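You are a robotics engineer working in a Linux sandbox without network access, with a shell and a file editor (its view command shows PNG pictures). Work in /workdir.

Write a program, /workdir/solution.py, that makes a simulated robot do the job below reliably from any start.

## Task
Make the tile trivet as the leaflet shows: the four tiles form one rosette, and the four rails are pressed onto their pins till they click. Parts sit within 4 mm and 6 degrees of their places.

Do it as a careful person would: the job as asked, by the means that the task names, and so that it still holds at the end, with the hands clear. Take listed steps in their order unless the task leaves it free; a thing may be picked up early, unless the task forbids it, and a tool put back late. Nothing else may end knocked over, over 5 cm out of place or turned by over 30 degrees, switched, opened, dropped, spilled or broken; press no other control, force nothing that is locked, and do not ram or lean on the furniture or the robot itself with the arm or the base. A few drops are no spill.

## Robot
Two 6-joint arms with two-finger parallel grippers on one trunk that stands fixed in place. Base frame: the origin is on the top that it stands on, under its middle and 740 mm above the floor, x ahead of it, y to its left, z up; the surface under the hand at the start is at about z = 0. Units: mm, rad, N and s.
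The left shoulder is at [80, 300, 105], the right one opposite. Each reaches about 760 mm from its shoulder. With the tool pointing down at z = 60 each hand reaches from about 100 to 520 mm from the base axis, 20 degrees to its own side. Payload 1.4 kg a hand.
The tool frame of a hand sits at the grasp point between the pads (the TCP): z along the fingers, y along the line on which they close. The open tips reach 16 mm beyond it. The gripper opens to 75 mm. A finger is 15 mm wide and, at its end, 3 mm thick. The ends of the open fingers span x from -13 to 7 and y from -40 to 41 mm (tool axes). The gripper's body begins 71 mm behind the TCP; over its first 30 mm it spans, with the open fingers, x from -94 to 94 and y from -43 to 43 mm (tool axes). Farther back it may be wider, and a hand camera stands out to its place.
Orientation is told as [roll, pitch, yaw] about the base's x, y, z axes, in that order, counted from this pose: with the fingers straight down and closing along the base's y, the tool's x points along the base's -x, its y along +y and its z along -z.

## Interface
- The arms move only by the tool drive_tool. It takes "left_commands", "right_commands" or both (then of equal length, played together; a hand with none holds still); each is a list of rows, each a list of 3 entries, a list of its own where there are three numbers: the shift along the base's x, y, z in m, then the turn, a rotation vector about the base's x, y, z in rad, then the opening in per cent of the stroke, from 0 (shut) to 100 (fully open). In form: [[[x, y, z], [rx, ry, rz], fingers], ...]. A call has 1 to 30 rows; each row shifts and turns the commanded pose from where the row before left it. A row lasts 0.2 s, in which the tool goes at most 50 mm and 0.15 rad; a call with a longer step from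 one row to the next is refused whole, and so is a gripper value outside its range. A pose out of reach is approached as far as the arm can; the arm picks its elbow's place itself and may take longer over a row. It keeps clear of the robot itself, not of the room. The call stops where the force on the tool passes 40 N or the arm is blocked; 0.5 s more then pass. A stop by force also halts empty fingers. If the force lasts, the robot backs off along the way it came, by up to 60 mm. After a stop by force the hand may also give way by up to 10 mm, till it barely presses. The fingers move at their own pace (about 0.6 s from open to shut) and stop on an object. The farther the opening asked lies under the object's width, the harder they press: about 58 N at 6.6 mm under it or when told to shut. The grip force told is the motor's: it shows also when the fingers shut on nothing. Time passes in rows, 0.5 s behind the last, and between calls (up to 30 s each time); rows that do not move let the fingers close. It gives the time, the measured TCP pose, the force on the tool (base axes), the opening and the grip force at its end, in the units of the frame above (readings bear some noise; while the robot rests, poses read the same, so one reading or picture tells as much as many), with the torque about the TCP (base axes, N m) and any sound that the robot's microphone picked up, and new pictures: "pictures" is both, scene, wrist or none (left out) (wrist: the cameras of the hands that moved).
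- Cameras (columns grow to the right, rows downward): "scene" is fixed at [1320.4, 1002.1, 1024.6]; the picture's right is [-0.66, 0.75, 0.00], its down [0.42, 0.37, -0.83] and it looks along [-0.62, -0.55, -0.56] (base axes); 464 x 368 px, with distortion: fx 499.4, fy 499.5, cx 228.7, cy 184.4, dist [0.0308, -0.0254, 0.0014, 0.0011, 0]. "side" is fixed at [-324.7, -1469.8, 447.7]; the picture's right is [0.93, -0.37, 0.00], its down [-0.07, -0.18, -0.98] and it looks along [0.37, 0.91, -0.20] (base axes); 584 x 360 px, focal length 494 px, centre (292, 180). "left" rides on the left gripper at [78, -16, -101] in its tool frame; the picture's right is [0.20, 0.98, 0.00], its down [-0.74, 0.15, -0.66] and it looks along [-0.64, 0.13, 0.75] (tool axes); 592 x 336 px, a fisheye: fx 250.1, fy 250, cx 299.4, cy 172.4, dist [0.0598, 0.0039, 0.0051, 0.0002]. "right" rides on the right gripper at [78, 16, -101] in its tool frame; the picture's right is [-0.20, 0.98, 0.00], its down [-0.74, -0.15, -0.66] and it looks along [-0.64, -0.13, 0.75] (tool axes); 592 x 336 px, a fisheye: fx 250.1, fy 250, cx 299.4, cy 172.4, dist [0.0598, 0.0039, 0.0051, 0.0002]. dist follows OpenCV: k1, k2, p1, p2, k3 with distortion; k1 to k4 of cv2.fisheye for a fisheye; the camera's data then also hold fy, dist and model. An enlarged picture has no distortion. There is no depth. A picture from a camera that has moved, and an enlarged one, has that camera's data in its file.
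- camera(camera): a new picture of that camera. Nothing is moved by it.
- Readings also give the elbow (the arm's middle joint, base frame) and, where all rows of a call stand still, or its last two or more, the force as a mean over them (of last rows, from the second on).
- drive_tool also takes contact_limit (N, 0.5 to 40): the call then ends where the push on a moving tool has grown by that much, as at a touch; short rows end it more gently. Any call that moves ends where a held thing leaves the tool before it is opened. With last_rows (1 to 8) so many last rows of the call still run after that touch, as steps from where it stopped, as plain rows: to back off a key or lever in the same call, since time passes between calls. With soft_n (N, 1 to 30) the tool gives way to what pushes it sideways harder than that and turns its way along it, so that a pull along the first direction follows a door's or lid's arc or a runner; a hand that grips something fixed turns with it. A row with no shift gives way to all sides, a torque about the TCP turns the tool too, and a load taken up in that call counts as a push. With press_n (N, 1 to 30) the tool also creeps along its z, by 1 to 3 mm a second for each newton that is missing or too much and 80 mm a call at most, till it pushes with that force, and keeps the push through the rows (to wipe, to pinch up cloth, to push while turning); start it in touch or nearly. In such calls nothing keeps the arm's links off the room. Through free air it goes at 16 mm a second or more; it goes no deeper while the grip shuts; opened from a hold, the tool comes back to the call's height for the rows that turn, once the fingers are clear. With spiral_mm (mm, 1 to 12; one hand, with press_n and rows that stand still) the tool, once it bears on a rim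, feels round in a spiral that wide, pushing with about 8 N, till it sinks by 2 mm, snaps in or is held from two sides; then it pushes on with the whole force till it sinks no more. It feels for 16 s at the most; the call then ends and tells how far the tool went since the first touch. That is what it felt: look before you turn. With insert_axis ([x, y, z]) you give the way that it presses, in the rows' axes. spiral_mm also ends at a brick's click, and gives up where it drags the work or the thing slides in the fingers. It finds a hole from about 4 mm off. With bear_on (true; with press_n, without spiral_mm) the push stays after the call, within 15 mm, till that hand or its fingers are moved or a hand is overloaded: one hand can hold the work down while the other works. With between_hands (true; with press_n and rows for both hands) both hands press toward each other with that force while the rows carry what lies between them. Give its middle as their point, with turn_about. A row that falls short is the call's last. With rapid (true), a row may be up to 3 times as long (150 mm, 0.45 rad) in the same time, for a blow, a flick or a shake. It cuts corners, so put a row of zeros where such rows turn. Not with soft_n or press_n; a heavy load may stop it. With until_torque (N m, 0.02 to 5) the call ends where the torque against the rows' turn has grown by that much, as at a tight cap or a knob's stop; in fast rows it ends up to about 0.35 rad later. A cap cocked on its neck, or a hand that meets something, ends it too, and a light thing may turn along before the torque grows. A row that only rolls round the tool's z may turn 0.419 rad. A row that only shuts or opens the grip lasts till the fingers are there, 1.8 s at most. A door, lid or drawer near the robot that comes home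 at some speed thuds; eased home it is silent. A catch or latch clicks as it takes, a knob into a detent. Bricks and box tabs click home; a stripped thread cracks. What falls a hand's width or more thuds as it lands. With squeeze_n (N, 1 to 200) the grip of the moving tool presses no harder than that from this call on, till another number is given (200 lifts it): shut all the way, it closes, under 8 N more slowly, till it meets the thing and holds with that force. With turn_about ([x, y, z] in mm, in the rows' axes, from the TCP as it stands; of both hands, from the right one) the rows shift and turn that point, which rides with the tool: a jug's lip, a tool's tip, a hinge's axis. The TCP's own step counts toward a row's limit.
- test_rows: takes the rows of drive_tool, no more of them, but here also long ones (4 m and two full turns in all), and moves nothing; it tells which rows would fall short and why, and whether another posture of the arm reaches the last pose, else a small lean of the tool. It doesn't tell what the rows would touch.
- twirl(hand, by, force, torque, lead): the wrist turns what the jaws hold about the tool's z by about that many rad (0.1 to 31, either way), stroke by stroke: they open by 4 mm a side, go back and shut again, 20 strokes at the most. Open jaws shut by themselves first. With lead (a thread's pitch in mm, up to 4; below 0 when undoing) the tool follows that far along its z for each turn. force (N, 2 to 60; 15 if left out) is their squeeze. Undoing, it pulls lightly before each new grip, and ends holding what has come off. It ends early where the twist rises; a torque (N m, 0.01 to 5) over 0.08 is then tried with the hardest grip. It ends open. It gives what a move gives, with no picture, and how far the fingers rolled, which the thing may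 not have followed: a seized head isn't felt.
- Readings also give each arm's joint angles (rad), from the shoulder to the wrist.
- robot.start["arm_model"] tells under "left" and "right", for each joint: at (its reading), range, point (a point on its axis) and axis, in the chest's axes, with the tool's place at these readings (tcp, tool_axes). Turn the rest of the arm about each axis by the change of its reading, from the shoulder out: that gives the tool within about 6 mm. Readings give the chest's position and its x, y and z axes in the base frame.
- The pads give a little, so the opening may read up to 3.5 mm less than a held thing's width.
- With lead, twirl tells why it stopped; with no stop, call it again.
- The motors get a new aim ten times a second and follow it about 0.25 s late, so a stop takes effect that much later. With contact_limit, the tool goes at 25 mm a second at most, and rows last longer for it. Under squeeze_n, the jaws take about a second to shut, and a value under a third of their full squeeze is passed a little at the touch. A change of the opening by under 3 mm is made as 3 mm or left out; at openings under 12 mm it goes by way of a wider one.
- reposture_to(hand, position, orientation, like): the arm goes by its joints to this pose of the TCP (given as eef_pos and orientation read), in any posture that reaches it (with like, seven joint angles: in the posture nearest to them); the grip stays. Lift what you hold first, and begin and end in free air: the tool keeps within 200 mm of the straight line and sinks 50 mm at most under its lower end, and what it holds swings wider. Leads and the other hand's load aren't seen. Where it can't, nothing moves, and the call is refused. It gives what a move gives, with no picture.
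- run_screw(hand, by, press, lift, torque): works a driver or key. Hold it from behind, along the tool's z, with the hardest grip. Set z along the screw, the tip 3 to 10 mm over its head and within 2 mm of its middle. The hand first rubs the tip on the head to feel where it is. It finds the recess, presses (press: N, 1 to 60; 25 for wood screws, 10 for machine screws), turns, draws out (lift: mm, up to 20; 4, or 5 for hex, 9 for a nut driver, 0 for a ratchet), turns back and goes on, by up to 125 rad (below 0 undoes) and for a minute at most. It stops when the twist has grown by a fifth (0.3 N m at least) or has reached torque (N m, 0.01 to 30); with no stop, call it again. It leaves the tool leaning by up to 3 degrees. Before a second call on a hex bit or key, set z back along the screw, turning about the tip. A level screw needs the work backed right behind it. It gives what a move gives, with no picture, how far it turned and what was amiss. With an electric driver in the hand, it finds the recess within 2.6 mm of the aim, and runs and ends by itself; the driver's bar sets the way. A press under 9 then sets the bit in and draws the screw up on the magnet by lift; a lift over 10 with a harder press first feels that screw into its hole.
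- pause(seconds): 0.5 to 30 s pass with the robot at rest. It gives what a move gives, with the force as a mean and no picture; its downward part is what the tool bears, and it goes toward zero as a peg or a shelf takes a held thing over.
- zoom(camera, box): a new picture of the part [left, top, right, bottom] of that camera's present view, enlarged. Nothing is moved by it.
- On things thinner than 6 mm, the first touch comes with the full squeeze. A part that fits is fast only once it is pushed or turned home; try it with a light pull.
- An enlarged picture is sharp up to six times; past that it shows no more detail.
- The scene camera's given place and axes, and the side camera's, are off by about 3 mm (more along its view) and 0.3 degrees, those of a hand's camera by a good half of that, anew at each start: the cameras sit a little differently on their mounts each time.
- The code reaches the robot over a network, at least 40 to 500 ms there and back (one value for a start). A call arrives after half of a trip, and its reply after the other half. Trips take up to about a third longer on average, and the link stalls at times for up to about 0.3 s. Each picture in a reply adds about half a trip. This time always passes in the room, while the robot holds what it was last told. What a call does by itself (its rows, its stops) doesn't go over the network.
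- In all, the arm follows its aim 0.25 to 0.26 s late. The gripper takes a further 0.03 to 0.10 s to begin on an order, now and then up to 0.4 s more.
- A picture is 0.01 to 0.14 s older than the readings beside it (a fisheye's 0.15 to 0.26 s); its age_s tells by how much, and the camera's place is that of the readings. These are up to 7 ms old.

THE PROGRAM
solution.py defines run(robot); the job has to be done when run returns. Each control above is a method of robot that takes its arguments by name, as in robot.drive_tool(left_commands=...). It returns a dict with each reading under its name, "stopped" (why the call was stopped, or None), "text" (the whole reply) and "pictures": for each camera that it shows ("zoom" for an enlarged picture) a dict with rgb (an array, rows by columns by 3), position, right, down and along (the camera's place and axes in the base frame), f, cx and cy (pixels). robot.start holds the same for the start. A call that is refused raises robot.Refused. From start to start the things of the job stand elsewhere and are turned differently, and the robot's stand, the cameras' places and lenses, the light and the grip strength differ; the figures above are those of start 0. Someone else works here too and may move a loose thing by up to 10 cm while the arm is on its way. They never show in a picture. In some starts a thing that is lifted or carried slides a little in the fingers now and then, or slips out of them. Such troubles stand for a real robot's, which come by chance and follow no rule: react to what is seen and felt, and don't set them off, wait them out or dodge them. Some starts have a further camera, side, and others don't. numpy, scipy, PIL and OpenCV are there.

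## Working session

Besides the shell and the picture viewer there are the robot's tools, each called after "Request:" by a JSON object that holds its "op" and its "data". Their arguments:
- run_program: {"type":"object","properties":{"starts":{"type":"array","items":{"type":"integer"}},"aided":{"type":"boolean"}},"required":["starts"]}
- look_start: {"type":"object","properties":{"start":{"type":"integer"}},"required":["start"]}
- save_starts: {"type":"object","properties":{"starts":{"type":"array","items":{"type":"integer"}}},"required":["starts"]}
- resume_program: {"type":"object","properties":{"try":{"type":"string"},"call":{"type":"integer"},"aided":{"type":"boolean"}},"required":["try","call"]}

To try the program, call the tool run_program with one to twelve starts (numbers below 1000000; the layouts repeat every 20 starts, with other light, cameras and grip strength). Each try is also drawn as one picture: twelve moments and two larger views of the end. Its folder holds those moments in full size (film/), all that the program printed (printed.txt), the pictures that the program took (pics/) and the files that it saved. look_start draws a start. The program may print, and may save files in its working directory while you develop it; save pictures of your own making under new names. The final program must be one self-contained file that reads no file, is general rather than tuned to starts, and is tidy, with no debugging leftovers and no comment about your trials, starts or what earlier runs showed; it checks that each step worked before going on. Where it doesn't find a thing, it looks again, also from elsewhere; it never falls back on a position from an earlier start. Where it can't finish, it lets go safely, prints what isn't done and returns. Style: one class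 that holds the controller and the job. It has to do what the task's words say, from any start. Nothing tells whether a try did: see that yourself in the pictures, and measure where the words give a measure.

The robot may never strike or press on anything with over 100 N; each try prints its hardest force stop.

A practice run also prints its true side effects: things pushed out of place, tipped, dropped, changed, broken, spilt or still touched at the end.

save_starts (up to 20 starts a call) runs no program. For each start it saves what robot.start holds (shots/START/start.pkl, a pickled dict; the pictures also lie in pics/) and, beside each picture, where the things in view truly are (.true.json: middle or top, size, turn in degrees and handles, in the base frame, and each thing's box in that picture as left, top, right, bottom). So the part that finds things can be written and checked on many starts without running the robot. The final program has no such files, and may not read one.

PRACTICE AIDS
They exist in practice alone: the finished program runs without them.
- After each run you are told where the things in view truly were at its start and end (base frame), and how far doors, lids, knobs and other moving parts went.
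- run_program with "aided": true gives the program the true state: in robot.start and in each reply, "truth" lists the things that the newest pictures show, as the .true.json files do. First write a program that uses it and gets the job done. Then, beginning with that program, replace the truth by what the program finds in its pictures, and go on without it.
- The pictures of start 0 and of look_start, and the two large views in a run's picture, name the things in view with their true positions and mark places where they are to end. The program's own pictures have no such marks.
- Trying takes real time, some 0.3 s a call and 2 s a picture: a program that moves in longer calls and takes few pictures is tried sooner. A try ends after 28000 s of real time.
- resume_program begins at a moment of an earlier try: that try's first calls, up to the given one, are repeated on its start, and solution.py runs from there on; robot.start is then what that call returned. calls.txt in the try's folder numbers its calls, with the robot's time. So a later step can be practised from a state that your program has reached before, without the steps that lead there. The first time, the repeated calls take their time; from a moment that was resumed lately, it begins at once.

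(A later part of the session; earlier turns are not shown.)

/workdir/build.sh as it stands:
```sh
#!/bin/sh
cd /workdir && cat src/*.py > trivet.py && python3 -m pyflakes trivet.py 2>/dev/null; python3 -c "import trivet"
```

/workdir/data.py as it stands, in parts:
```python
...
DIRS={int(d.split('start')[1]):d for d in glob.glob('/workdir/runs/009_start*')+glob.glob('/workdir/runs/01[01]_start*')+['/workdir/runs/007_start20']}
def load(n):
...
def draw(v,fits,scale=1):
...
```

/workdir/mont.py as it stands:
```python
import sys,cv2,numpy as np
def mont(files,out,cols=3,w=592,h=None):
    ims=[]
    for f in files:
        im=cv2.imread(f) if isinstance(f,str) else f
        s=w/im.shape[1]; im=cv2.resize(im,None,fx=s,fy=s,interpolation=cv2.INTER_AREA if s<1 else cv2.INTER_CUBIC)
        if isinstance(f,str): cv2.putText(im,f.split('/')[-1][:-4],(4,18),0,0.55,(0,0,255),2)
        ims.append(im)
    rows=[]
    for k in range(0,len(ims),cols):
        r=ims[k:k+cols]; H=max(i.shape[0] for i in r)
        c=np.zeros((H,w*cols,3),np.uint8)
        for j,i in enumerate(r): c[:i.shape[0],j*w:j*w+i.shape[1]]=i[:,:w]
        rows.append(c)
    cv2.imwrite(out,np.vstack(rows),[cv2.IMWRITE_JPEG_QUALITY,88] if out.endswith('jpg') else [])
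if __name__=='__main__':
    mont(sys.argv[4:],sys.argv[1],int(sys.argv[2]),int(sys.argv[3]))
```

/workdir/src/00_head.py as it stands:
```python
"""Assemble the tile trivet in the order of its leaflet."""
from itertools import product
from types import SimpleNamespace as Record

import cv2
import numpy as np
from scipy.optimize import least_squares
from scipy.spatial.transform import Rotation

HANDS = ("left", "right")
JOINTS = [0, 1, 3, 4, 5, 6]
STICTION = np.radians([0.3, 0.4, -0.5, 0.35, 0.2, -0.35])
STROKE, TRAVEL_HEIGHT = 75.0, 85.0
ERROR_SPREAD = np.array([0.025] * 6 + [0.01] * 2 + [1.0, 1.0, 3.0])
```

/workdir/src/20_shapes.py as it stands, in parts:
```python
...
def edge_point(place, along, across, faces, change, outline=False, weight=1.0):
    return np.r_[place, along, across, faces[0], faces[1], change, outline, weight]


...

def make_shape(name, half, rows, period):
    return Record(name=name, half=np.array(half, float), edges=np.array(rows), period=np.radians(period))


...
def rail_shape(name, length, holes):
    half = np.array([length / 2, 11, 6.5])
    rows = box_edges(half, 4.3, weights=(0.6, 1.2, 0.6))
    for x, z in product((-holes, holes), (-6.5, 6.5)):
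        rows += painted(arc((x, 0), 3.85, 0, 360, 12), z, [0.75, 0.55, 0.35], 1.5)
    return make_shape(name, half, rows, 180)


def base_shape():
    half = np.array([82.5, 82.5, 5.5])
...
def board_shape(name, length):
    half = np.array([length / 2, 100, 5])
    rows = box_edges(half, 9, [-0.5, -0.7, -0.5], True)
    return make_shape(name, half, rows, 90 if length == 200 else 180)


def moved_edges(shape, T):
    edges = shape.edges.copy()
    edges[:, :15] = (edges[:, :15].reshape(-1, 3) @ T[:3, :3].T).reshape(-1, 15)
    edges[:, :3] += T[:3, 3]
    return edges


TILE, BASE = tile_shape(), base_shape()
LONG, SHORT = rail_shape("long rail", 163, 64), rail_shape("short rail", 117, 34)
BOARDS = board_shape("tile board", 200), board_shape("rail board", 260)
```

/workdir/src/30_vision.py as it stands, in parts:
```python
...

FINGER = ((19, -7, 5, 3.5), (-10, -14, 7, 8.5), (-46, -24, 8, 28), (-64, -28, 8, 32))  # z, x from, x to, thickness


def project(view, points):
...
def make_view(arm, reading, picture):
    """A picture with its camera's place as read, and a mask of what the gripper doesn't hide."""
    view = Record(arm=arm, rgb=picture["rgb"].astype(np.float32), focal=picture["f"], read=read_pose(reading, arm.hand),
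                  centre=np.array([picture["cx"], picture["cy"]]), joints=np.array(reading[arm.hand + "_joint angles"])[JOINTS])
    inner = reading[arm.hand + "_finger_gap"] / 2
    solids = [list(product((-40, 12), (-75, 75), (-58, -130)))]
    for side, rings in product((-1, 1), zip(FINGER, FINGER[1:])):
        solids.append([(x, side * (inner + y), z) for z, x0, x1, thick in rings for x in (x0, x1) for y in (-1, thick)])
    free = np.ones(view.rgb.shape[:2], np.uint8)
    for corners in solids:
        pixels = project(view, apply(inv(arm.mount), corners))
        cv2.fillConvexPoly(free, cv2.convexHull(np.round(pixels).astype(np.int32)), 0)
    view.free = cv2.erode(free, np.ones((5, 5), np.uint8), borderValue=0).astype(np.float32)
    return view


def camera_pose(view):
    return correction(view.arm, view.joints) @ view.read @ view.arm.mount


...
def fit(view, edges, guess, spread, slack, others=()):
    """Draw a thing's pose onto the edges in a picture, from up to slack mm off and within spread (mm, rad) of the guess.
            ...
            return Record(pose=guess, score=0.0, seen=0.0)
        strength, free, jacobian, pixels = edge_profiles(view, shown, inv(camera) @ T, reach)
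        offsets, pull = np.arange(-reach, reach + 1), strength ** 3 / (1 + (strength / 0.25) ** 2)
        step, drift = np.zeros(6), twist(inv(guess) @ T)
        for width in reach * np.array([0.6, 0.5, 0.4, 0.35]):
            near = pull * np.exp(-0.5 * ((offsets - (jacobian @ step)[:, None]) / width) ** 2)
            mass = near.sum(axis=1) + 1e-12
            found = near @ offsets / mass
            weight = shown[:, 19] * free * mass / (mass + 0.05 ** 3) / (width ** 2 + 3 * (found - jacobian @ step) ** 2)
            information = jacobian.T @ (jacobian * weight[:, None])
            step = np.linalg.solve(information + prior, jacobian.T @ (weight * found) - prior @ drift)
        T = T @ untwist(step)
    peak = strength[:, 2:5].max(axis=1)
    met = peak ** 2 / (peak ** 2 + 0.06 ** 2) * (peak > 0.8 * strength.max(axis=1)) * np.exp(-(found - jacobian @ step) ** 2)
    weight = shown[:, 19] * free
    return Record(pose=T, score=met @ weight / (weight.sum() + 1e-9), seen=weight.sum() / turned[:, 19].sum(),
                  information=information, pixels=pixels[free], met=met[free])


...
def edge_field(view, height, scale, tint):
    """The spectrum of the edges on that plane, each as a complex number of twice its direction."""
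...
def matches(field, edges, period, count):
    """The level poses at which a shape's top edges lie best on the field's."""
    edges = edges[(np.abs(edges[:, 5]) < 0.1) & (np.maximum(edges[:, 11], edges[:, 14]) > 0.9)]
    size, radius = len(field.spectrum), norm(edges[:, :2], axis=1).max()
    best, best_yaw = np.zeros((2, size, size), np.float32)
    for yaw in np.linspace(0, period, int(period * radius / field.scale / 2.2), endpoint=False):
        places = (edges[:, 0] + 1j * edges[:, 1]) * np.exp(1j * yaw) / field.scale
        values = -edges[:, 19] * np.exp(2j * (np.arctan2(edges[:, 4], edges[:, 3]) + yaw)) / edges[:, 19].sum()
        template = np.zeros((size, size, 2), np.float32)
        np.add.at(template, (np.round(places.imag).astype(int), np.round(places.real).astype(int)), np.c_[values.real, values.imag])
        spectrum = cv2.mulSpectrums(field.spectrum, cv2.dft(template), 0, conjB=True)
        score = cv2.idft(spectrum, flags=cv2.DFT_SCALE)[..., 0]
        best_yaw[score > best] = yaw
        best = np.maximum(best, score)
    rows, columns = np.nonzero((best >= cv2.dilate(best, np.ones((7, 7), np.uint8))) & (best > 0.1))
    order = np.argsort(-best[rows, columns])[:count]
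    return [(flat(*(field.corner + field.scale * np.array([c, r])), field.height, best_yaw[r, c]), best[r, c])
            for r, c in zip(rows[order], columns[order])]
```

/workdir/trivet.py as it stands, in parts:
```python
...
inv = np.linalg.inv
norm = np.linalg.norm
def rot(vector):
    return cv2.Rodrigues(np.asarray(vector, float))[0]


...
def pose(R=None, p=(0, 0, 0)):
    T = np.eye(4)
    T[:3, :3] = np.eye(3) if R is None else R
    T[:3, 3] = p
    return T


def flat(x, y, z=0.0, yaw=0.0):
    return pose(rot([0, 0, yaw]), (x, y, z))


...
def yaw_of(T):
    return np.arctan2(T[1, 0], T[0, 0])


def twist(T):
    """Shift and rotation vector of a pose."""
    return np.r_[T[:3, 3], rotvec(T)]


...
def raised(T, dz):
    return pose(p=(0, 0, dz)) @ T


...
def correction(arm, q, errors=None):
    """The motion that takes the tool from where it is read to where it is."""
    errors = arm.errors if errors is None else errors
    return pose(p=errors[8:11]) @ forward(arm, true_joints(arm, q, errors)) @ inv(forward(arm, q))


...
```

View /workdir/v/a.jpg

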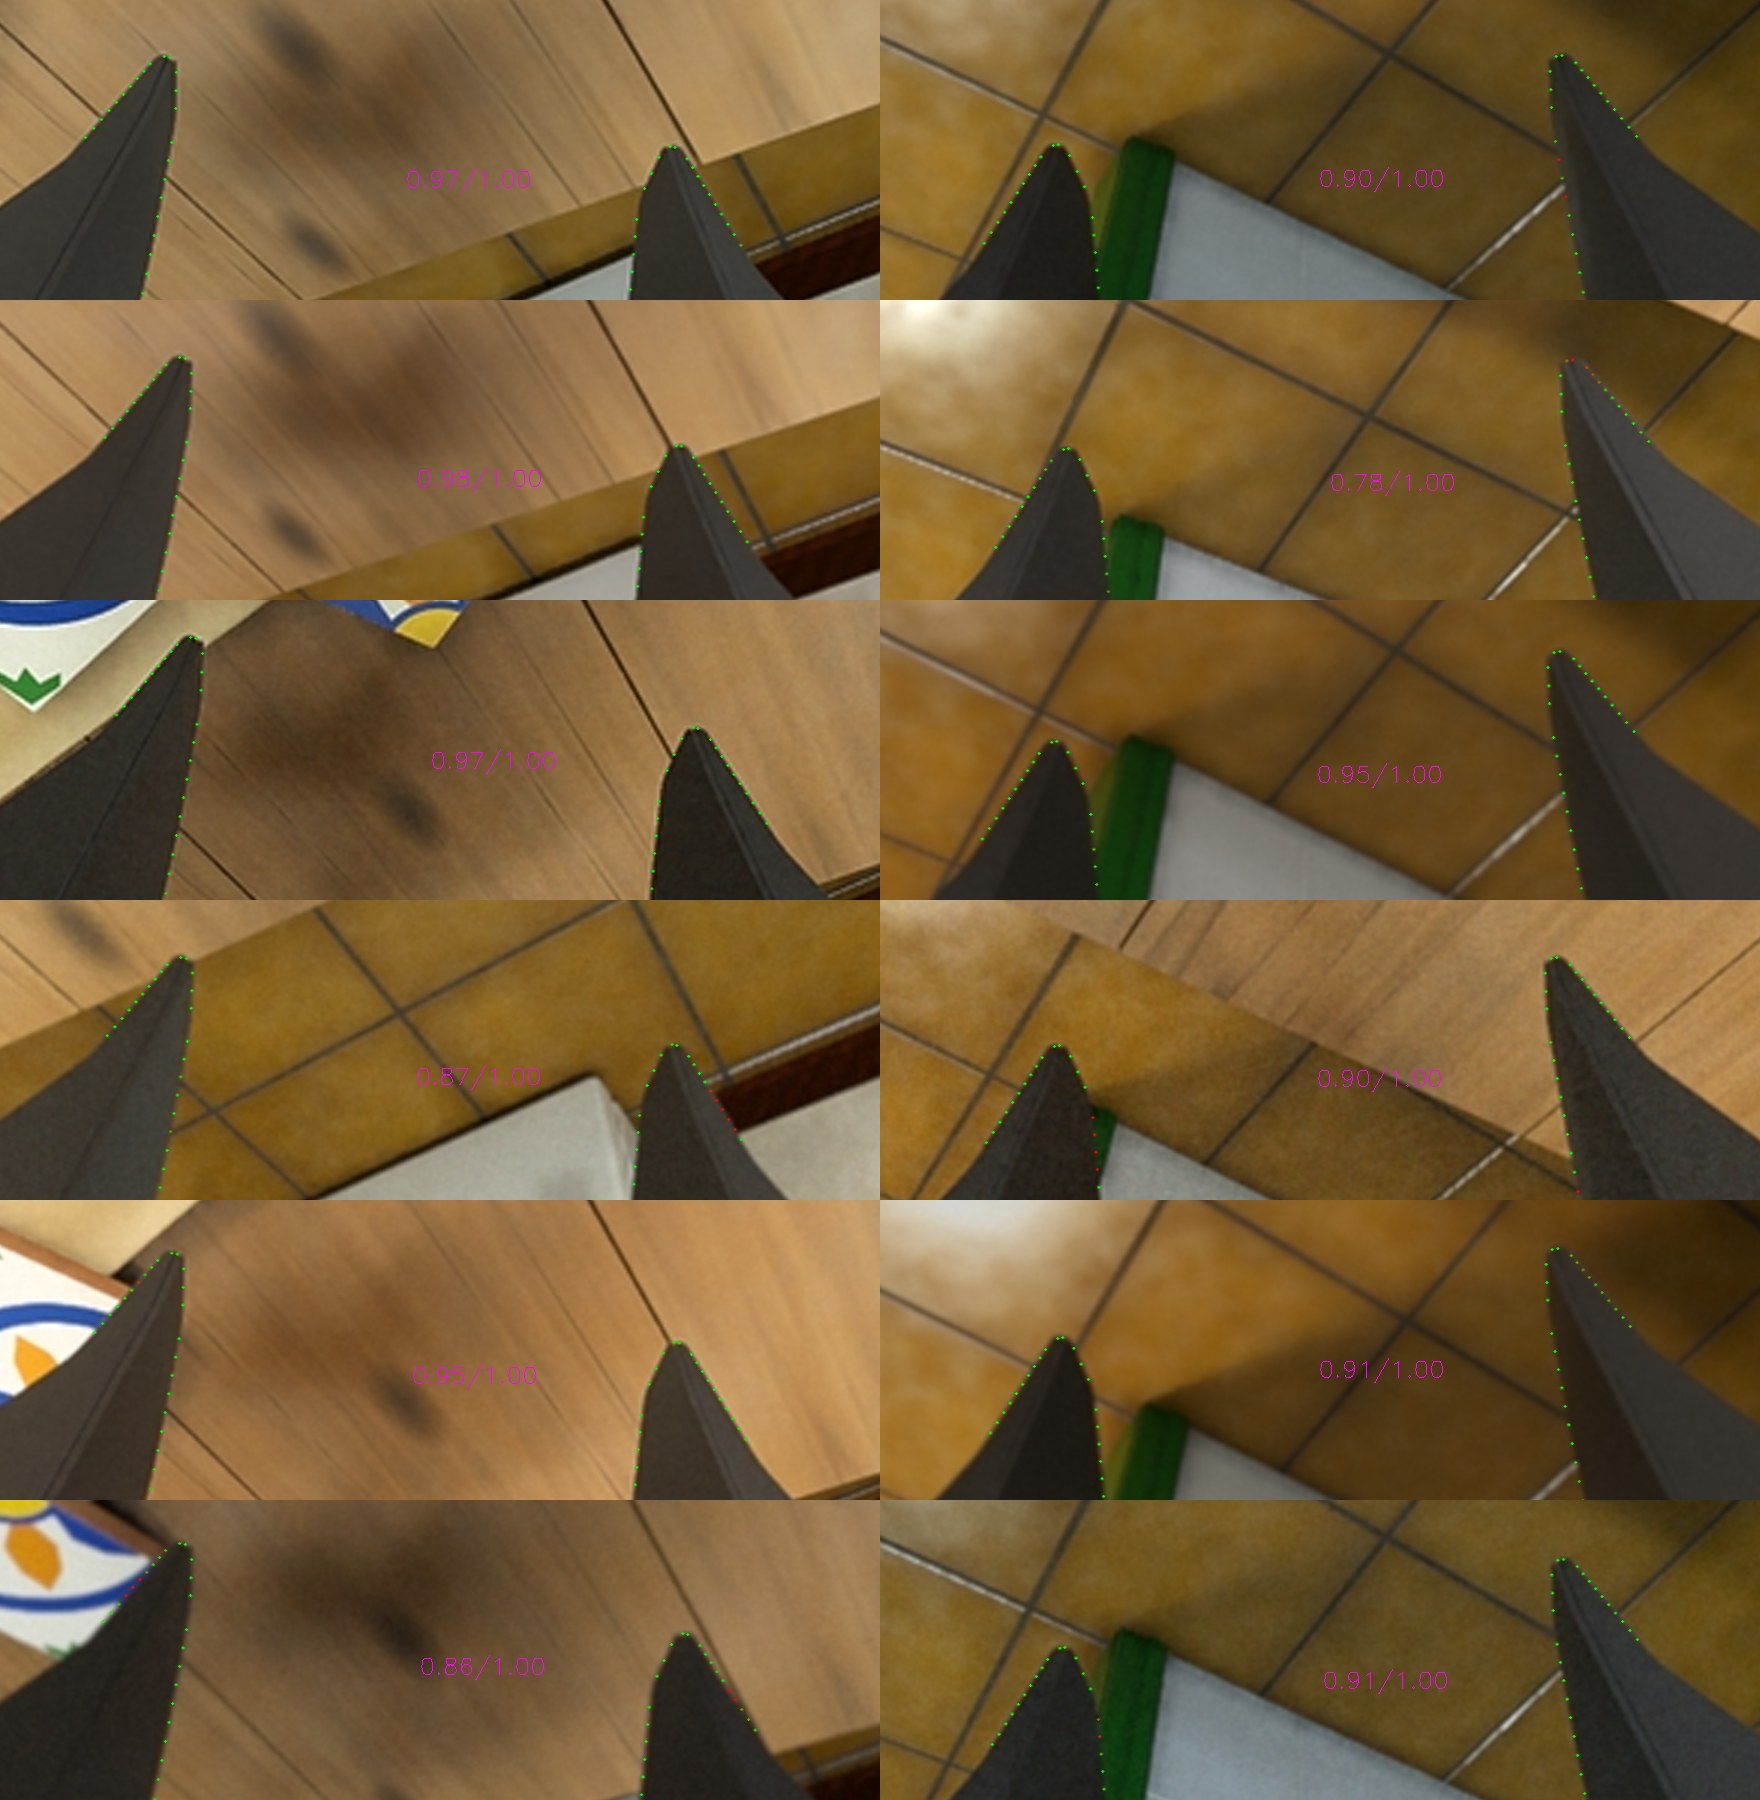

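```bash
cd /workdir
python3 - <<'E'
s=open('src/20_shapes.py').read()
s=s.replace('''def moved_edges(''','''def fingertip_edges(gap):
    """The outline of the two fingertips as the hand's camera sees them, in the tool's frame."""
    corners = np.array([(-24.4, 0, -8), (-6, 0, TIP), (5.6, 0, TIP), (5.6, 2.75, TIP), (6.3, 6.3, -8)]) + gap / 2 * Y
    stretches = (-Y, (0, 0.9, 10), 1), (-Y, (0.25, 0.8, 3), 1), (Z, (0.35, 0.65, 2), 3), (Y, (0.12, 1, 10), 1)
    return np.array([edge_point((a + s * (b - a)) * mirror, (b - a) / norm(b - a) * mirror, out * mirror, (X, X),
                                [0.6, 0.55, 0.4], False, weight)
                     for mirror in ([1, 1, 1], [1, -1, 1])
                     for a, b, (out, steps, weight) in zip(corners, corners[1:], stretches) for s in np.linspace(*steps)])


def moved_edges(''')
s+='ON_SIDE, HALF_TURN = pose(rot(np.pi / 2 * X)), flat(0, 0, 0, np.pi)\n'
open('src/20_shapes.py','w').write(s)
s=open('src/00_head.py').read()
s=s.replace('STROKE, TRAVEL_HEIGHT = 75.0, 85.0','STROKE, TIP, TRAVEL_HEIGHT = 75.0, 15.0, 85.0')
open('src/00_head.py','w').write(s)
s=open('src/30_vision.py').read()
s=s.replace('FINGER = ((19, -7, 5, 3.5), (-10, -14, 7, 8.5), (-46, -24, 8, 28), (-64, -28, 8, 32))','FINGER = ((TIP, -6, 6, 2.8), (-10, -26, 6.5, 6.8), (-46, -50, 7, 28), (-64, -55, 7, 32))')
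s=s.replace("for y in (-1, thick)","for y in (0, thick)").replace("(-40, 12), (-75, 75), (-58, -130)","(-60, 8), (-45 - inner, 45 + inner), (-62, -130)").replace("np.ones((5, 5), np.uint8), borderValue","np.ones((7, 7), np.uint8), borderValue")
s=s.replace('''  # z, x from, x to, thickness
''','''  # z, x from, x to, thickness
HUE = np.array([[1.0, 0, -1], [1, -1, 0], [0, 0, 0]])
''')
s+='''

def find_plate(view):
    """The bare base, wherever it lies in the picture and however far off the arm's readings are."""
    field = edge_field(view, 11, 6, HUE)
    fits = [fit(view, BASE.edges, T @ flat(0, 0, -BASE.half[2], turn), (15, 15, 10, 0.06, 0.06, 0.1), 14)
            for T, _ in matches(field, BASE.edges[BASE.edges[:, 2] < BASE.half[2]], np.pi / 2, 4) for turn in (0, np.pi / 2)]
    return max((f for f in fits if f.score > 0.66 and f.seen > 0.45), key=lambda f: f.score, default=None)


def like(T, other):
    """A pose of a thing that is the same after half a turn, in the form nearer to another."""
    return T if T[:3, 0] @ other[:3, 0] >= 0 else T @ HALF_TURN


def calibrate(arms, sightings):
    """Set the arms' errors so that all sightings (view, fit) of the base agree; gives its pose and each one's misfit."""
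    last, count = sightings[-1][1].pose, len(ERROR_SPREAD)
    floor = np.diag(np.square([0.7, 0.7, 0.5, 0.003, 0.003, 0.003]))
    terms = [(view, inv(camera_pose(view)) @ like(found.pose, last),
              np.linalg.cholesky(inv(4 * inv(found.information + 1e-3 * np.eye(6)) + floor)).T) for view, found in sightings]

    def unpack(x):
        return flat(x[0], x[1], BASE.half[2], x[2]), {arm.hand: e * ERROR_SPREAD for arm, e in zip(arms, x[3:].reshape(-1, count))}

    def misfits(x):
        base, errors = unpack(x)
        return np.concatenate([x[3:]] + [
            scale @ twist(inv(base) @ correction(v.arm, v.joints, errors[v.arm.hand]) @ v.read @ v.arm.mount @ seen)
            for v, seen, scale in terms])

    result = least_squares(misfits, np.r_[last[:2, 3], yaw_of(last), np.zeros(2 * count)], loss="soft_l1", f_scale=2.5, max_nfev=25)
    base, errors = unpack(result.x)
    for arm in arms:
        arm.errors = errors[arm.hand]
    return base, norm(result.fun[2 * count:].reshape(-1, 6), axis=1)


def find_parts(view, shapes):
    """Every fair fit of these shapes in the picture."""
    fine, found = edge_field(view, 18, 2.5, np.eye(3)), []
    for shape in shapes:
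        for lie in (np.eye(4), ON_SIDE) if shape in (LONG, SHORT) else (np.eye(4),):
            field = edge_field(view, 10, 5, np.eye(3)) if shape in BOARDS else fine
            for T, match in matches(field, moved_edges(shape, lie), shape.period, 8):
                guess = raised(T, -np.abs(lie[2, :3]) @ shape.half) @ lie
                spread = (10, 10, 2, 0.01, 0.01, 0.1) if shape in BOARDS else (8, 8, 8, 0.1, 0.1, 0.1)
                result = fit(view, shape.edges, guess, spread, 2.5 * field.scale)
                result.shape, result.match = shape, match
                found.append(result)
    return found
'''
s=s.replace("shape in (LONG, SHORT)","shape.name.endswith('rail')").replace("shape in BOARDS","shape.name.endswith('board')")
open('src/30_vision.py','w').write(s)
E
./build.sh; cat >> data.py <<'E'
def prep(n):
    s,log,st=pickle.load(open(DIRS[n]+'/log.pkl','rb'))
    arms,V,truth=load(n)
    for v in V:
        if v.tag=='fing':
            v.free[:]=1; f=fit(v,fingertip_edges(75),v.read,[3,3,3,1e-4,1e-4,1e-4],7); v.arm.mount=inv(f.pose)@camera_pose(v)
    V=[make_view(arms[l[1]],l[2],l[3]) for l in log if l[0]=='survey']
    S=[(v,f) for v in V for f in [find_plate(v)] if f]
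    base,mis=calibrate(list(arms.values()),S)
    return arms,V,truth,base,mis
NAMES={'patterned tile':'tile','long rail':'long rail','short rail':'short rail','tile board':'tile board','rail board':'rail board'}
E
cat > t1.py <<'E'
from data import *
import time,sys
R={}
for n in range(20,40):
    t0=time.time(); arms,V,truth,base,mis=prep(n); t1=time.time()
    F=[]
    for i,v in enumerate(V):
        for f in find_parts(v,(TILE,LONG,SHORT)+BOARDS):
            f.i=i; F.append(f)
    tb=[x for x in truth if 'base' in x['name']][0]
    print(n,base[:2,3]-tb['centre'][:2],mis.max().round(1),len(mis),'%.1f %.1f'%(t1-t0,time.time()-t1),flush=True)
    R[n]=(truth,[(f.shape.name,f.i,f.pose,f.score,f.seen,f.match) for f in F])
pickle.dump(R,open('det.pkl','wb'))
E
python3 t1.py
cat > t3.py <<'E'
from data import *
R=pickle.load(open('det.pkl','rb'))
def is_true(x,f):
    if NAMES.get(x['name'])!=f[0] or norm(f[2][:3,3]-x['centre'])>16: return False
    if 'rail' in f[0] and 'board' not in f[0]: return (abs(f[2][2,2])>.7)==(x['tilt']<45)
    return True
for kind in NAMES.values():
    best=[];bad=[];err=[]
    for n,(truth,F) in R.items():
        F=[f for f in F if f[0]==kind and f[4]>(.35 if 'board' in kind else .75)]
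        for x in truth:
            if NAMES.get(x['name'])==kind:
                g=[f for f in F if is_true(x,f)]
                b=max(g,key=lambda f:f[3]) if g else None
                best.append((round(float(b[3]),2) if g else 0,n,tuple(int(c) for c in x['centre'][:2]),sum(f[3]>.6 for f in g)))
                if g: err.append(b[2][:3,3]-x['centre'])
        for f in F:
            if not any(is_true(x,f) for x in truth): bad.append((round(float(f[3]),2),n,f[1],tuple(int(c) for c in f[2][:3,3]),'side' if abs(f[2][2,2])<.7 else ''))
    print(kind,'err',np.sqrt(np.mean(np.square(err),0)),np.abs(err).max(0));print('  weakest',sorted(best)[:6]);print('  false',sorted(bad)[::-1][:6])
E
python3 t3.py | sed 's/np.int64//g'
```

```text
20 [6.22 1.08] 1.5 7 1.8 7.4
21 [ 1.9  -4.46] 3.5 7 1.5 6.4
22 [-12.46   6.95] 1.3 6 1.6 6.3
23 [ 8.32 -3.56] 1.7 6 1.3 6.9
24 [-11.54   0.5 ] 3.2 6 1.8 6.8
25 [ 6.31 -1.14] 2.5 6 1.4 6.4
26 [-3.52  5.24] 1.9 6 1.5 6.5
27 [-5.13  2.19] 3.2 7 1.4 6.5
28 [0.15 4.79] 2.7 7 1.5 6.1
29 [-7.4  -5.08] 2.4 6 1.4 6.6
30 [ 1.63 -3.99] 2.0 5 1.7 6.6
31 [0.85 2.7 ] 2.3 7 1.6 6.4
32 [2.87 4.13] 5.1 6 1.3 6.5
33 [0.4  7.88] 2.3 6 1.2 6.4
34 [3.36 4.73] 2.2 7 1.6 6.6
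35 [ 2.85 -4.13] 3.6 6 1.6 6.4
36 [ 1.19 -8.76] 1.9 6 2.3 6.6
37 [ 6.37 -5.02] 1.9 5 1.7 6.5
38 [ 5.1  -2.92] 1.5 6 1.1 6.8
39 [-12.59   8.45] 2.2 7 1.8 6.6
tile err [7.77 5.06 2.89] [13.63 12.14  7.84]
  weakest [(0, 22, (222, 314), 0), (0, 22, (265, 482), 0), (0, 22, (363, 436), 0), (0, 37, (222, 429), 0), (0, 37, (465, 428), 0), (0, 39, (350, 233), 0)]
  false [(0.99, 22, 5, (400, 358, 12), ''), (0.99, 22, 5, (341, 447, 12), ''), (0.99, 22, 0, (342, 446, 12), ''), (0.98, 22, 5, (241, 491, 11), ''), (0.98, 22, 4, (399, 360, 11), ''), (0.98, 22, 2, (399, 359, 12), '')]
long rail err [6.31 6.56 1.95] [11.13 13.12  5.29]
  weakest [(0.9, 27, (400, -49), (4)), (0.9, 30, (374, -64), (4)), (0.9, 35, (214, -67), (4)), (0.9, 38, (342, -278), (2)), (0.91, 31, (374, -280), (3)), (0.91, 32, (400, -261), (1))]
  false [(0.95, 37, 7, (413, -189, 16), ''), (0.95, 29, 7, (407, -232, 13), ''), (0.94, 36, 7, (401, -275, 15), ''), (0.92, 36, 7, (355, -234, 16), ''), (0.91, 36, 11, (401, -275, 17), ''), (0.91, 32, 7, (412, -249, 12), '')]
short rail err [6.06 4.08 1.74] [10.91  8.76  4.88]
  weakest [(0, 29, (189, -252), 0), (0.87, 38, (172, -218), (1)), (0.88, 32, (163, -195), (2)), (0.88, 33, (314, -378), (3)), (0.89, 31, (482, -144), (3)), (0.9, 32, (210, -99), (4))]
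  false [(0.88, 22, 5, (582, 367, 7), 'side'), (0.86, 22, 6, (286, -710, 9), 'side'), (0.85, 22, 5, (561, 365, 8), 'side'), (0.84, 30, 5, (607, 319, 8), 'side'), (0.84, 29, 1, (301, 364, 3), 'side'), (0.84, 25, 6, (271, -717, 5), 'side')]
tile board err [8.41 4.95 1.73] [12.75  9.54  3.68]
  weakest [(0, 22, (345, 383), 0), (0, 36, (333, 278), 0), (0, 39, (339, 271), 0), (0.69, 31, (334, 259), (2)), (0.73, 21, (350, 355), (3)), (0.76, 38, (338, 261), (2))]
  false [(0.99, 39, 11, (351, -214, 5), ''), (0.99, 38, 10, (361, -241, 4), ''), (0.99, 33, 10, (366, -296, 4), ''), (0.99, 29, 11, (351, -230, 4), ''), (0.99, 23, 11, (368, -279, 3), ''), (0.99, 23, 10, (366, -278, 4), '')]
rail board err [6.3  6.82 1.59] [13.36 13.56  3.65]
  weakest [(0.61, 26, (335, -323), (1)), (0.82, 31, (335, -223), (4)), (0.86, 32, (310, -200), (2)), (0.89, 34, (326, -147), (6)), (0.9, 27, (335, -123), (6)), (0.9, 35, (323, -117), (5))]
  false [(0.99, 37, 5, (312, 327, 4), ''), (0.99, 29, 5, (299, 257, 3), ''), (0.99, 29, 4, (325, 287, 5), ''), (0.99, 29, 4, (296, 256, 4), ''), (0.93, 26, 4, (294, 197, 5), ''), (0.92, 37, 9, (302, -209, 7), '')]
```

```bash
cd /workdir && cat > t4.py <<'E'
from data import *
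from mont import mont
import sys
ims=[]
for n,c,yaw in((29,(189,-252),25),(31,(482,-144),94)):
    arms,V,truth,base,mis=prep(n)
    for v in V[6:]:
        F=edge_field(v,18,2.5,np.eye(3)); M=matches(F,moved_edges(SHORT,ON_SIDE),np.pi,60)
        r=[(i,T,s) for i,(T,s) in enumerate(M) if norm(T[:2,3]-c)<22]
        if r:
            fs=[fit(v,SHORT.edges,raised(T,-11)@ON_SIDE,(8,8,8,.1,.1,.1),6) for i,T,s in r]; f=max(fs,key=lambda f:f.score)
            print(n,[(i,round(float(s),2),round(float(g.score),2)) for (i,T,s),g in zip(r,fs)],M[0][1],f.pose[:3,3])
            im=draw(v,[f],3); p=np.clip((f.pixels.mean(0)*3).astype(int),300,1476); ims.append(im[p[1]-200:p[1]+200,p[0]-300:p[0]+300])
        else: print(n,'none')
mont(ims,'v/a.jpg',3,600)
E
python3 t4.py
```

```text
29 none
29 [(7, 0.59, 0.62), (10, 0.57, 0.49)] 0.67633986 [ 187.85 -261.88   -1.96]
29 [(10, 0.57, 0.26)] 0.7296488 [ 189.01 -259.04    4.71]
29 none
29 none
29 none
31 none
31 [(0, 0.69, 0.76), (11, 0.57, 0.51)] 0.6919919 [ 478.02 -143.91   10.16]
31 none
31 [(0, 0.73, 0.89), (6, 0.54, 0.52)] 0.7253365 [ 485.8  -139.96    8.59]
31 [(3, 0.58, 0.77), (12, 0.47, 0.48)] 0.656003 [ 483.05 -142.44    9.51]
31 [(24, 0.37, 0.43), (43, 0.34, 0.49)] 0.6297191 [ 478.65 -159.28   10.61]
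```

View /workdir/v/a.jpg

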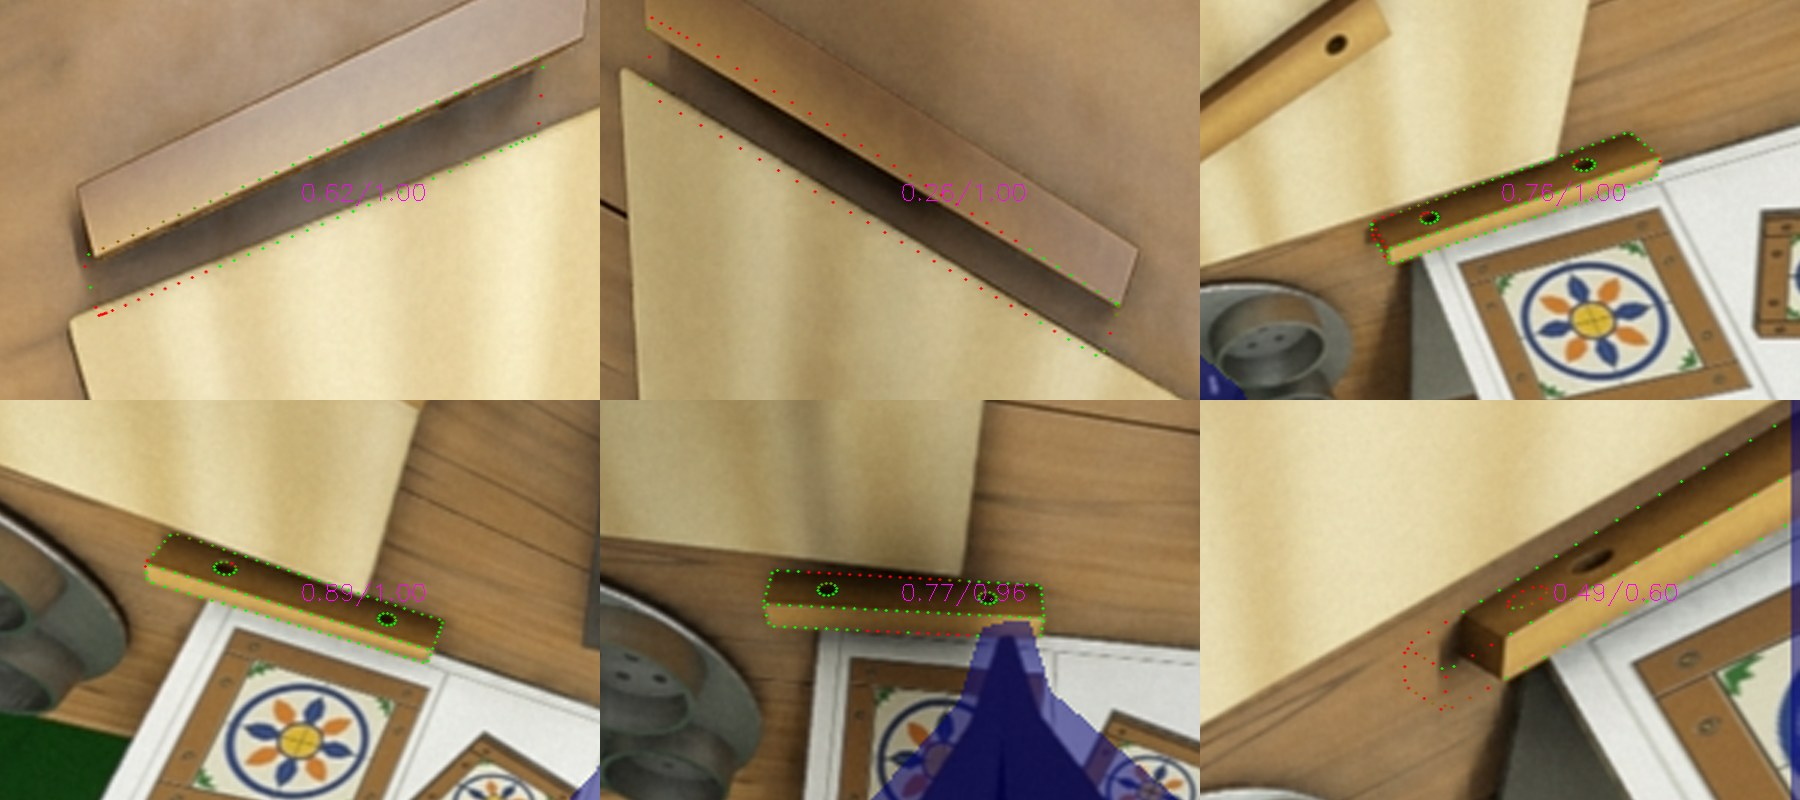

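```bash
cd /workdir && python3 - <<'E'
s=open('src/20_shapes.py').read()
s=s.replace('''def make_shape(name, half, rows, period):
    return Record(name=name, half=np.array(half, float), edges=np.array(rows), period=np.radians(period))
''','''def make_shape(name, half, rows, period, ends=()):
    """Past the ends along the named axes, the shape's lone edges have points that count against it."""
    edges = np.array(rows)
    lone = [edges]
    for axis in ends:
        past = edges[(np.abs(edges[:, 3 + axis]) > 0.99) & (np.abs(edges[:, axis]) > half[axis] - 22) & (edges[:, 6:9] @ Z != 0)]
        past[:, axis] = np.sign(past[:, axis]) * (2 * half[axis] + 4) - past[:, axis]
        past[:, 19] *= -1.5
        lone.append(past)
    return Record(name=name, half=np.array(half, float), edges=edges, lone=np.vstack(lone), period=np.radians(period))
''')
s=s.replace("return make_shape(name, half, rows, 180)\n\n\ndef base","return make_shape(name, half, rows, 180, (0,))\n\n\ndef base")
s=s.replace("90 if length == 200 else 180)","90 if length == 200 else 180, (0, 1))")
open('src/20_shapes.py','w').write(s)
s=open('src/30_vision.py').read()
s=s.replace("weight = shown[:, 19] * free * mass /","weight = np.maximum(shown[:, 19], 0) * free * mass /")
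s=s.replace('''    weight = shown[:, 19] * free
    return Record(pose=T, score=met @ weight / (weight.sum() + 1e-9), seen=weight.sum() / turned[:, 19].sum(),
''','''    total = np.maximum(shown[:, 19], 0) @ free + 1e-9
    return Record(pose=T, score=met * free @ shown[:, 19] / total, seen=total / np.maximum(turned[:, 19], 0).sum(),
''')
s=s.replace("/ edges[:, 19].sum()","/ np.maximum(edges[:, 19], 0).sum()").replace("np.ones((7, 7), np.uint8))) &","np.ones((5, 5), np.uint8))) &")
s=s.replace("moved_edges(shape, lie), shape.period, 8)","moved_edges(shape.lone, lie), shape.period, 8)").replace("fit(view, shape.edges, guess","fit(view, shape.lone, guess")
s+='''

def support(views, shape, T):
    """How well all pictures that show the place bear a find out."""
    fits = [fit(view, shape.lone, T, (4, 4, 2, 0.015, 0.015, 0.02), 5) for view in views
            if norm(camera_pose(view)[:3, 3] - T[:3, 3]) < 480]
    return sum(f.score * f.seen for f in fits) / (sum(f.seen for f in fits) + 0.1)
'''
open('src/30_vision.py','w').write(s)
s=open('src/20_shapes.py').read()
s=s.replace("def moved_edges(shape, T):\n    edges = shape.edges.copy()","def moved_edges(edges, T):\n    edges = edges.copy()")
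open('src/20_shapes.py','w').write(s)
s=open('t1.py').read()
s=s.replace("f.i=i; F.append(f)","f.i=i; F.append(f); f.match=support([w for w in V if w.arm is v.arm],f.shape,f.pose) if f.score>.5 and f.seen>.35 else 0")
open('t1.py','w').write(s)
s=open('t3.py').read()
s=s.replace(">16",">25").replace("sum(f[3]>.6 for f in g)","round(float(max([f[5] for f in g]+[0])),2)").replace("(round(float(f[3]),2),n,f[1]","(round(float(f[3]),2),round(float(f[5]),2),n,f[1]")
s=s.replace("print('  false',sorted(bad)[::-1][:6])","print('  weakest mv',sorted(best,key=lambda b:b[3])[:5]);print('  false',sorted(bad)[::-1][:5]);print('  false mv',sorted(bad,key=lambda b:-b[1])[:5])")
open('t3.py','w').write(s)
E
./build.sh; python3 t1.py | tail -1; python3 t3.py
```

```text
39 [-12.59   8.44] 2.3 7 1.9 11.0
tile err [9.84 5.79 3.07] [21.73 14.71  8.55]
  weakest [(0.24, 39, (299, 375), 0.0), (0.81, 39, (453, 356), 0.71), (0.91, 33, (420, 138), 0.85), (0.92, 23, (206, 213), 0.86), (0.93, 33, (197, 232), 0.83), (0.93, 38, (444, 223), 0.92)]
  weakest mv [(0.24, 39, (299, 375), 0.0), (0.81, 39, (453, 356), 0.71), (0.97, 24, (197, 394), 0.82), (0.93, 33, (197, 232), 0.83), (0.97, 20, (233, 377), 0.84)]
  false [(0.98, 0.96, 22, 2, (341, 448, 11), ''), (0.98, 0.95, 22, 5, (241, 491, 11), ''), (0.94, 0.93, 39, 2, (274, 385, 9), ''), (0.94, 0.91, 39, 1, (274, 384, 9), ''), (0.93, 0.82, 39, 0, (275, 383, 11), '')]
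  false mv [(0.98, 0.96, 22, 2, (341, 448, 11), ''), (0.98, 0.95, 22, 5, (241, 491, 11), ''), (0.94, 0.93, 39, 2, (274, 385, 9), ''), (0.86, 0.93, 39, 5, (273, 383, 10), ''), (0.94, 0.91, 39, 1, (274, 384, 9), '')]
long rail err [6.1  6.84 1.75] [13.11 15.63  4.81]
  weakest [(0.84, 32, (400, -261), 0.81), (0.85, 27, (400, -49), 0.8), (0.86, 21, (439, -137), 0.81), (0.86, 29, (375, -191), 0.83), (0.87, 35, (214, -67), 0.8), (0.88, 24, (363, -123), 0.81)]
  weakest mv [(0.91, 35, (386, -155), 0.78), (0.89, 31, (252, -126), 0.79), (0.85, 27, (400, -49), 0.8), (0.87, 35, (214, -67), 0.8), (0.86, 21, (439, -137), 0.81)]
  false [(0.76, 0.7, 30, 10, (369, 71, 8), ''), (0.75, 0.65, 28, 8, (296, 87, 12), ''), (0.74, 0.67, 35, 8, (337, 58, 12), ''), (0.74, 0.66, 34, 9, (365, 48, 13), ''), (0.74, 0.64, 21, 8, (311, -23, 12), '')]
  false mv [(0.76, 0.7, 30, 10, (369, 71, 8), ''), (0.71, 0.7, 34, 10, (371, 50, 7), ''), (0.64, 0.67, 33, 3, (352, 26, 7), ''), (0.72, 0.67, 34, 8, (367, 48, 10), ''), (0.74, 0.67, 35, 8, (337, 58, 12), '')]
short rail err [5.89 4.04 1.61] [11.97  8.08  3.15]
  weakest [(0, 29, (189, -252), 0.0), (0.83, 31, (482, -144), 0.7), (0.84, 33, (314, -378), 0.81), (0.86, 20, (230, -113), 0.78), (0.86, 30, (348, -222), 0.79), (0.86, 38, (172, -218), 0.69)]
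  weakest mv [(0, 29, (189, -252), 0.0), (0.86, 38, (172, -218), 0.69), (0.83, 31, (482, -144), 0.7), (0.94, 24, (195, -137), 0.74), (0.9, 25, (156, -135), 0.75)]
  false [(0.77, 0.43, 38, 10, (347, -258, 7), 'side'), (0.75, 0.63, 39, 2, (271, -132, 10), 'side'), (0.75, 0.6, 31, 8, (248, -221, 1), 'side'), (0.74, 0.36, 36, 11, (354, -253, 9), 'side'), (0.72, 0.5, 34, 9, (296, -175, 2), 'side')]
  false mv [(0.75, 0.63, 39, 2, (271, -132, 10), 'side'), (0.75, 0.6, 31, 8, (248, -221, 1), 'side'), (0.66, 0.58, 27, 6, (269, -724, 6), 'side'), (0.61, 0.56, 22, 6, (286, -711, 6), 'side'), (0.62, 0.55, 23, 0, (36, 655, 12), '')]
tile board err [10.38  5.53  1.57] [20.61  9.66  3.7 ]
  weakest [(0.68, 21, (350, 355), 0.63), (0.68, 31, (334, 259), 0.64), (0.71, 25, (335, 377), 0.66), (0.73, 39, (339, 271), 0.66), (0.75, 20, (355, 334), 0.76), (0.75, 23, (332, 239), 0.68)]
  weakest mv [(0.68, 21, (350, 355), 0.63), (0.68, 31, (334, 259), 0.64), (0.71, 25, (335, 377), 0.66), (0.73, 39, (339, 271), 0.66), (0.75, 23, (332, 239), 0.68)]
  false [(0.99, 0.69, 38, 10, (361, -241, 4), ''), (0.99, 0.64, 29, 11, (352, -231, 5), ''), (0.97, 0.7, 33, 10, (366, -296, 4), ''), (0.97, 0.7, 23, 11, (368, -279, 3), ''), (0.96, 0.7, 23, 10, (366, -278, 4), '')]
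  false mv [(0.77, 0.78, 22, 2, (295, -119, 7), ''), (0.69, 0.78, 37, 7, (300, -183, 5), ''), (0.84, 0.78, 37, 8, (302, -180, 4), ''), (0.87, 0.77, 22, 3, (296, -122, 3), ''), (0.75, 0.77, 24, 2, (296, -125, 8), '')]
rail board err [6.2  6.16 1.41] [12.76 10.34  2.91]
  weakest [(0.69, 26, (335, -323), 0.72), (0.8, 31, (335, -223), 0.75), (0.82, 21, (326, -189), 0.75), (0.83, 32, (310, -200), 0.74), (0.85, 34, (326, -147), 0.77), (0.87, 35, (323, -117), 0.82)]
  weakest mv [(0.69, 26, (335, -323), 0.72), (0.83, 32, (310, -200), 0.74), (0.82, 21, (326, -189), 0.75), (0.8, 31, (335, -223), 0.75), (0.85, 34, (326, -147), 0.77)]
  false [(0.99, 0.46, 29, 11, (352, -201, 5), ''), (0.96, 0.52, 23, 10, (364, -308, 4), ''), (0.96, 0.51, 39, 11, (351, -185, 5), ''), (0.92, 0.69, 29, 4, (296, 257, 4), ''), (0.92, 0.58, 29, 4, (325, 288, 4), '')]
  false mv [(0.6, 0.71, 26, 2, (295, 197, 5), ''), (0.69, 0.7, 26, 1, (295, 195, 3), ''), (0.91, 0.7, 26, 4, (294, 197, 5), ''), (0.58, 0.7, 29, 1, (298, 258, 3), ''), (0.65, 0.7, 29, 2, (296, 258, 3), '')]
```

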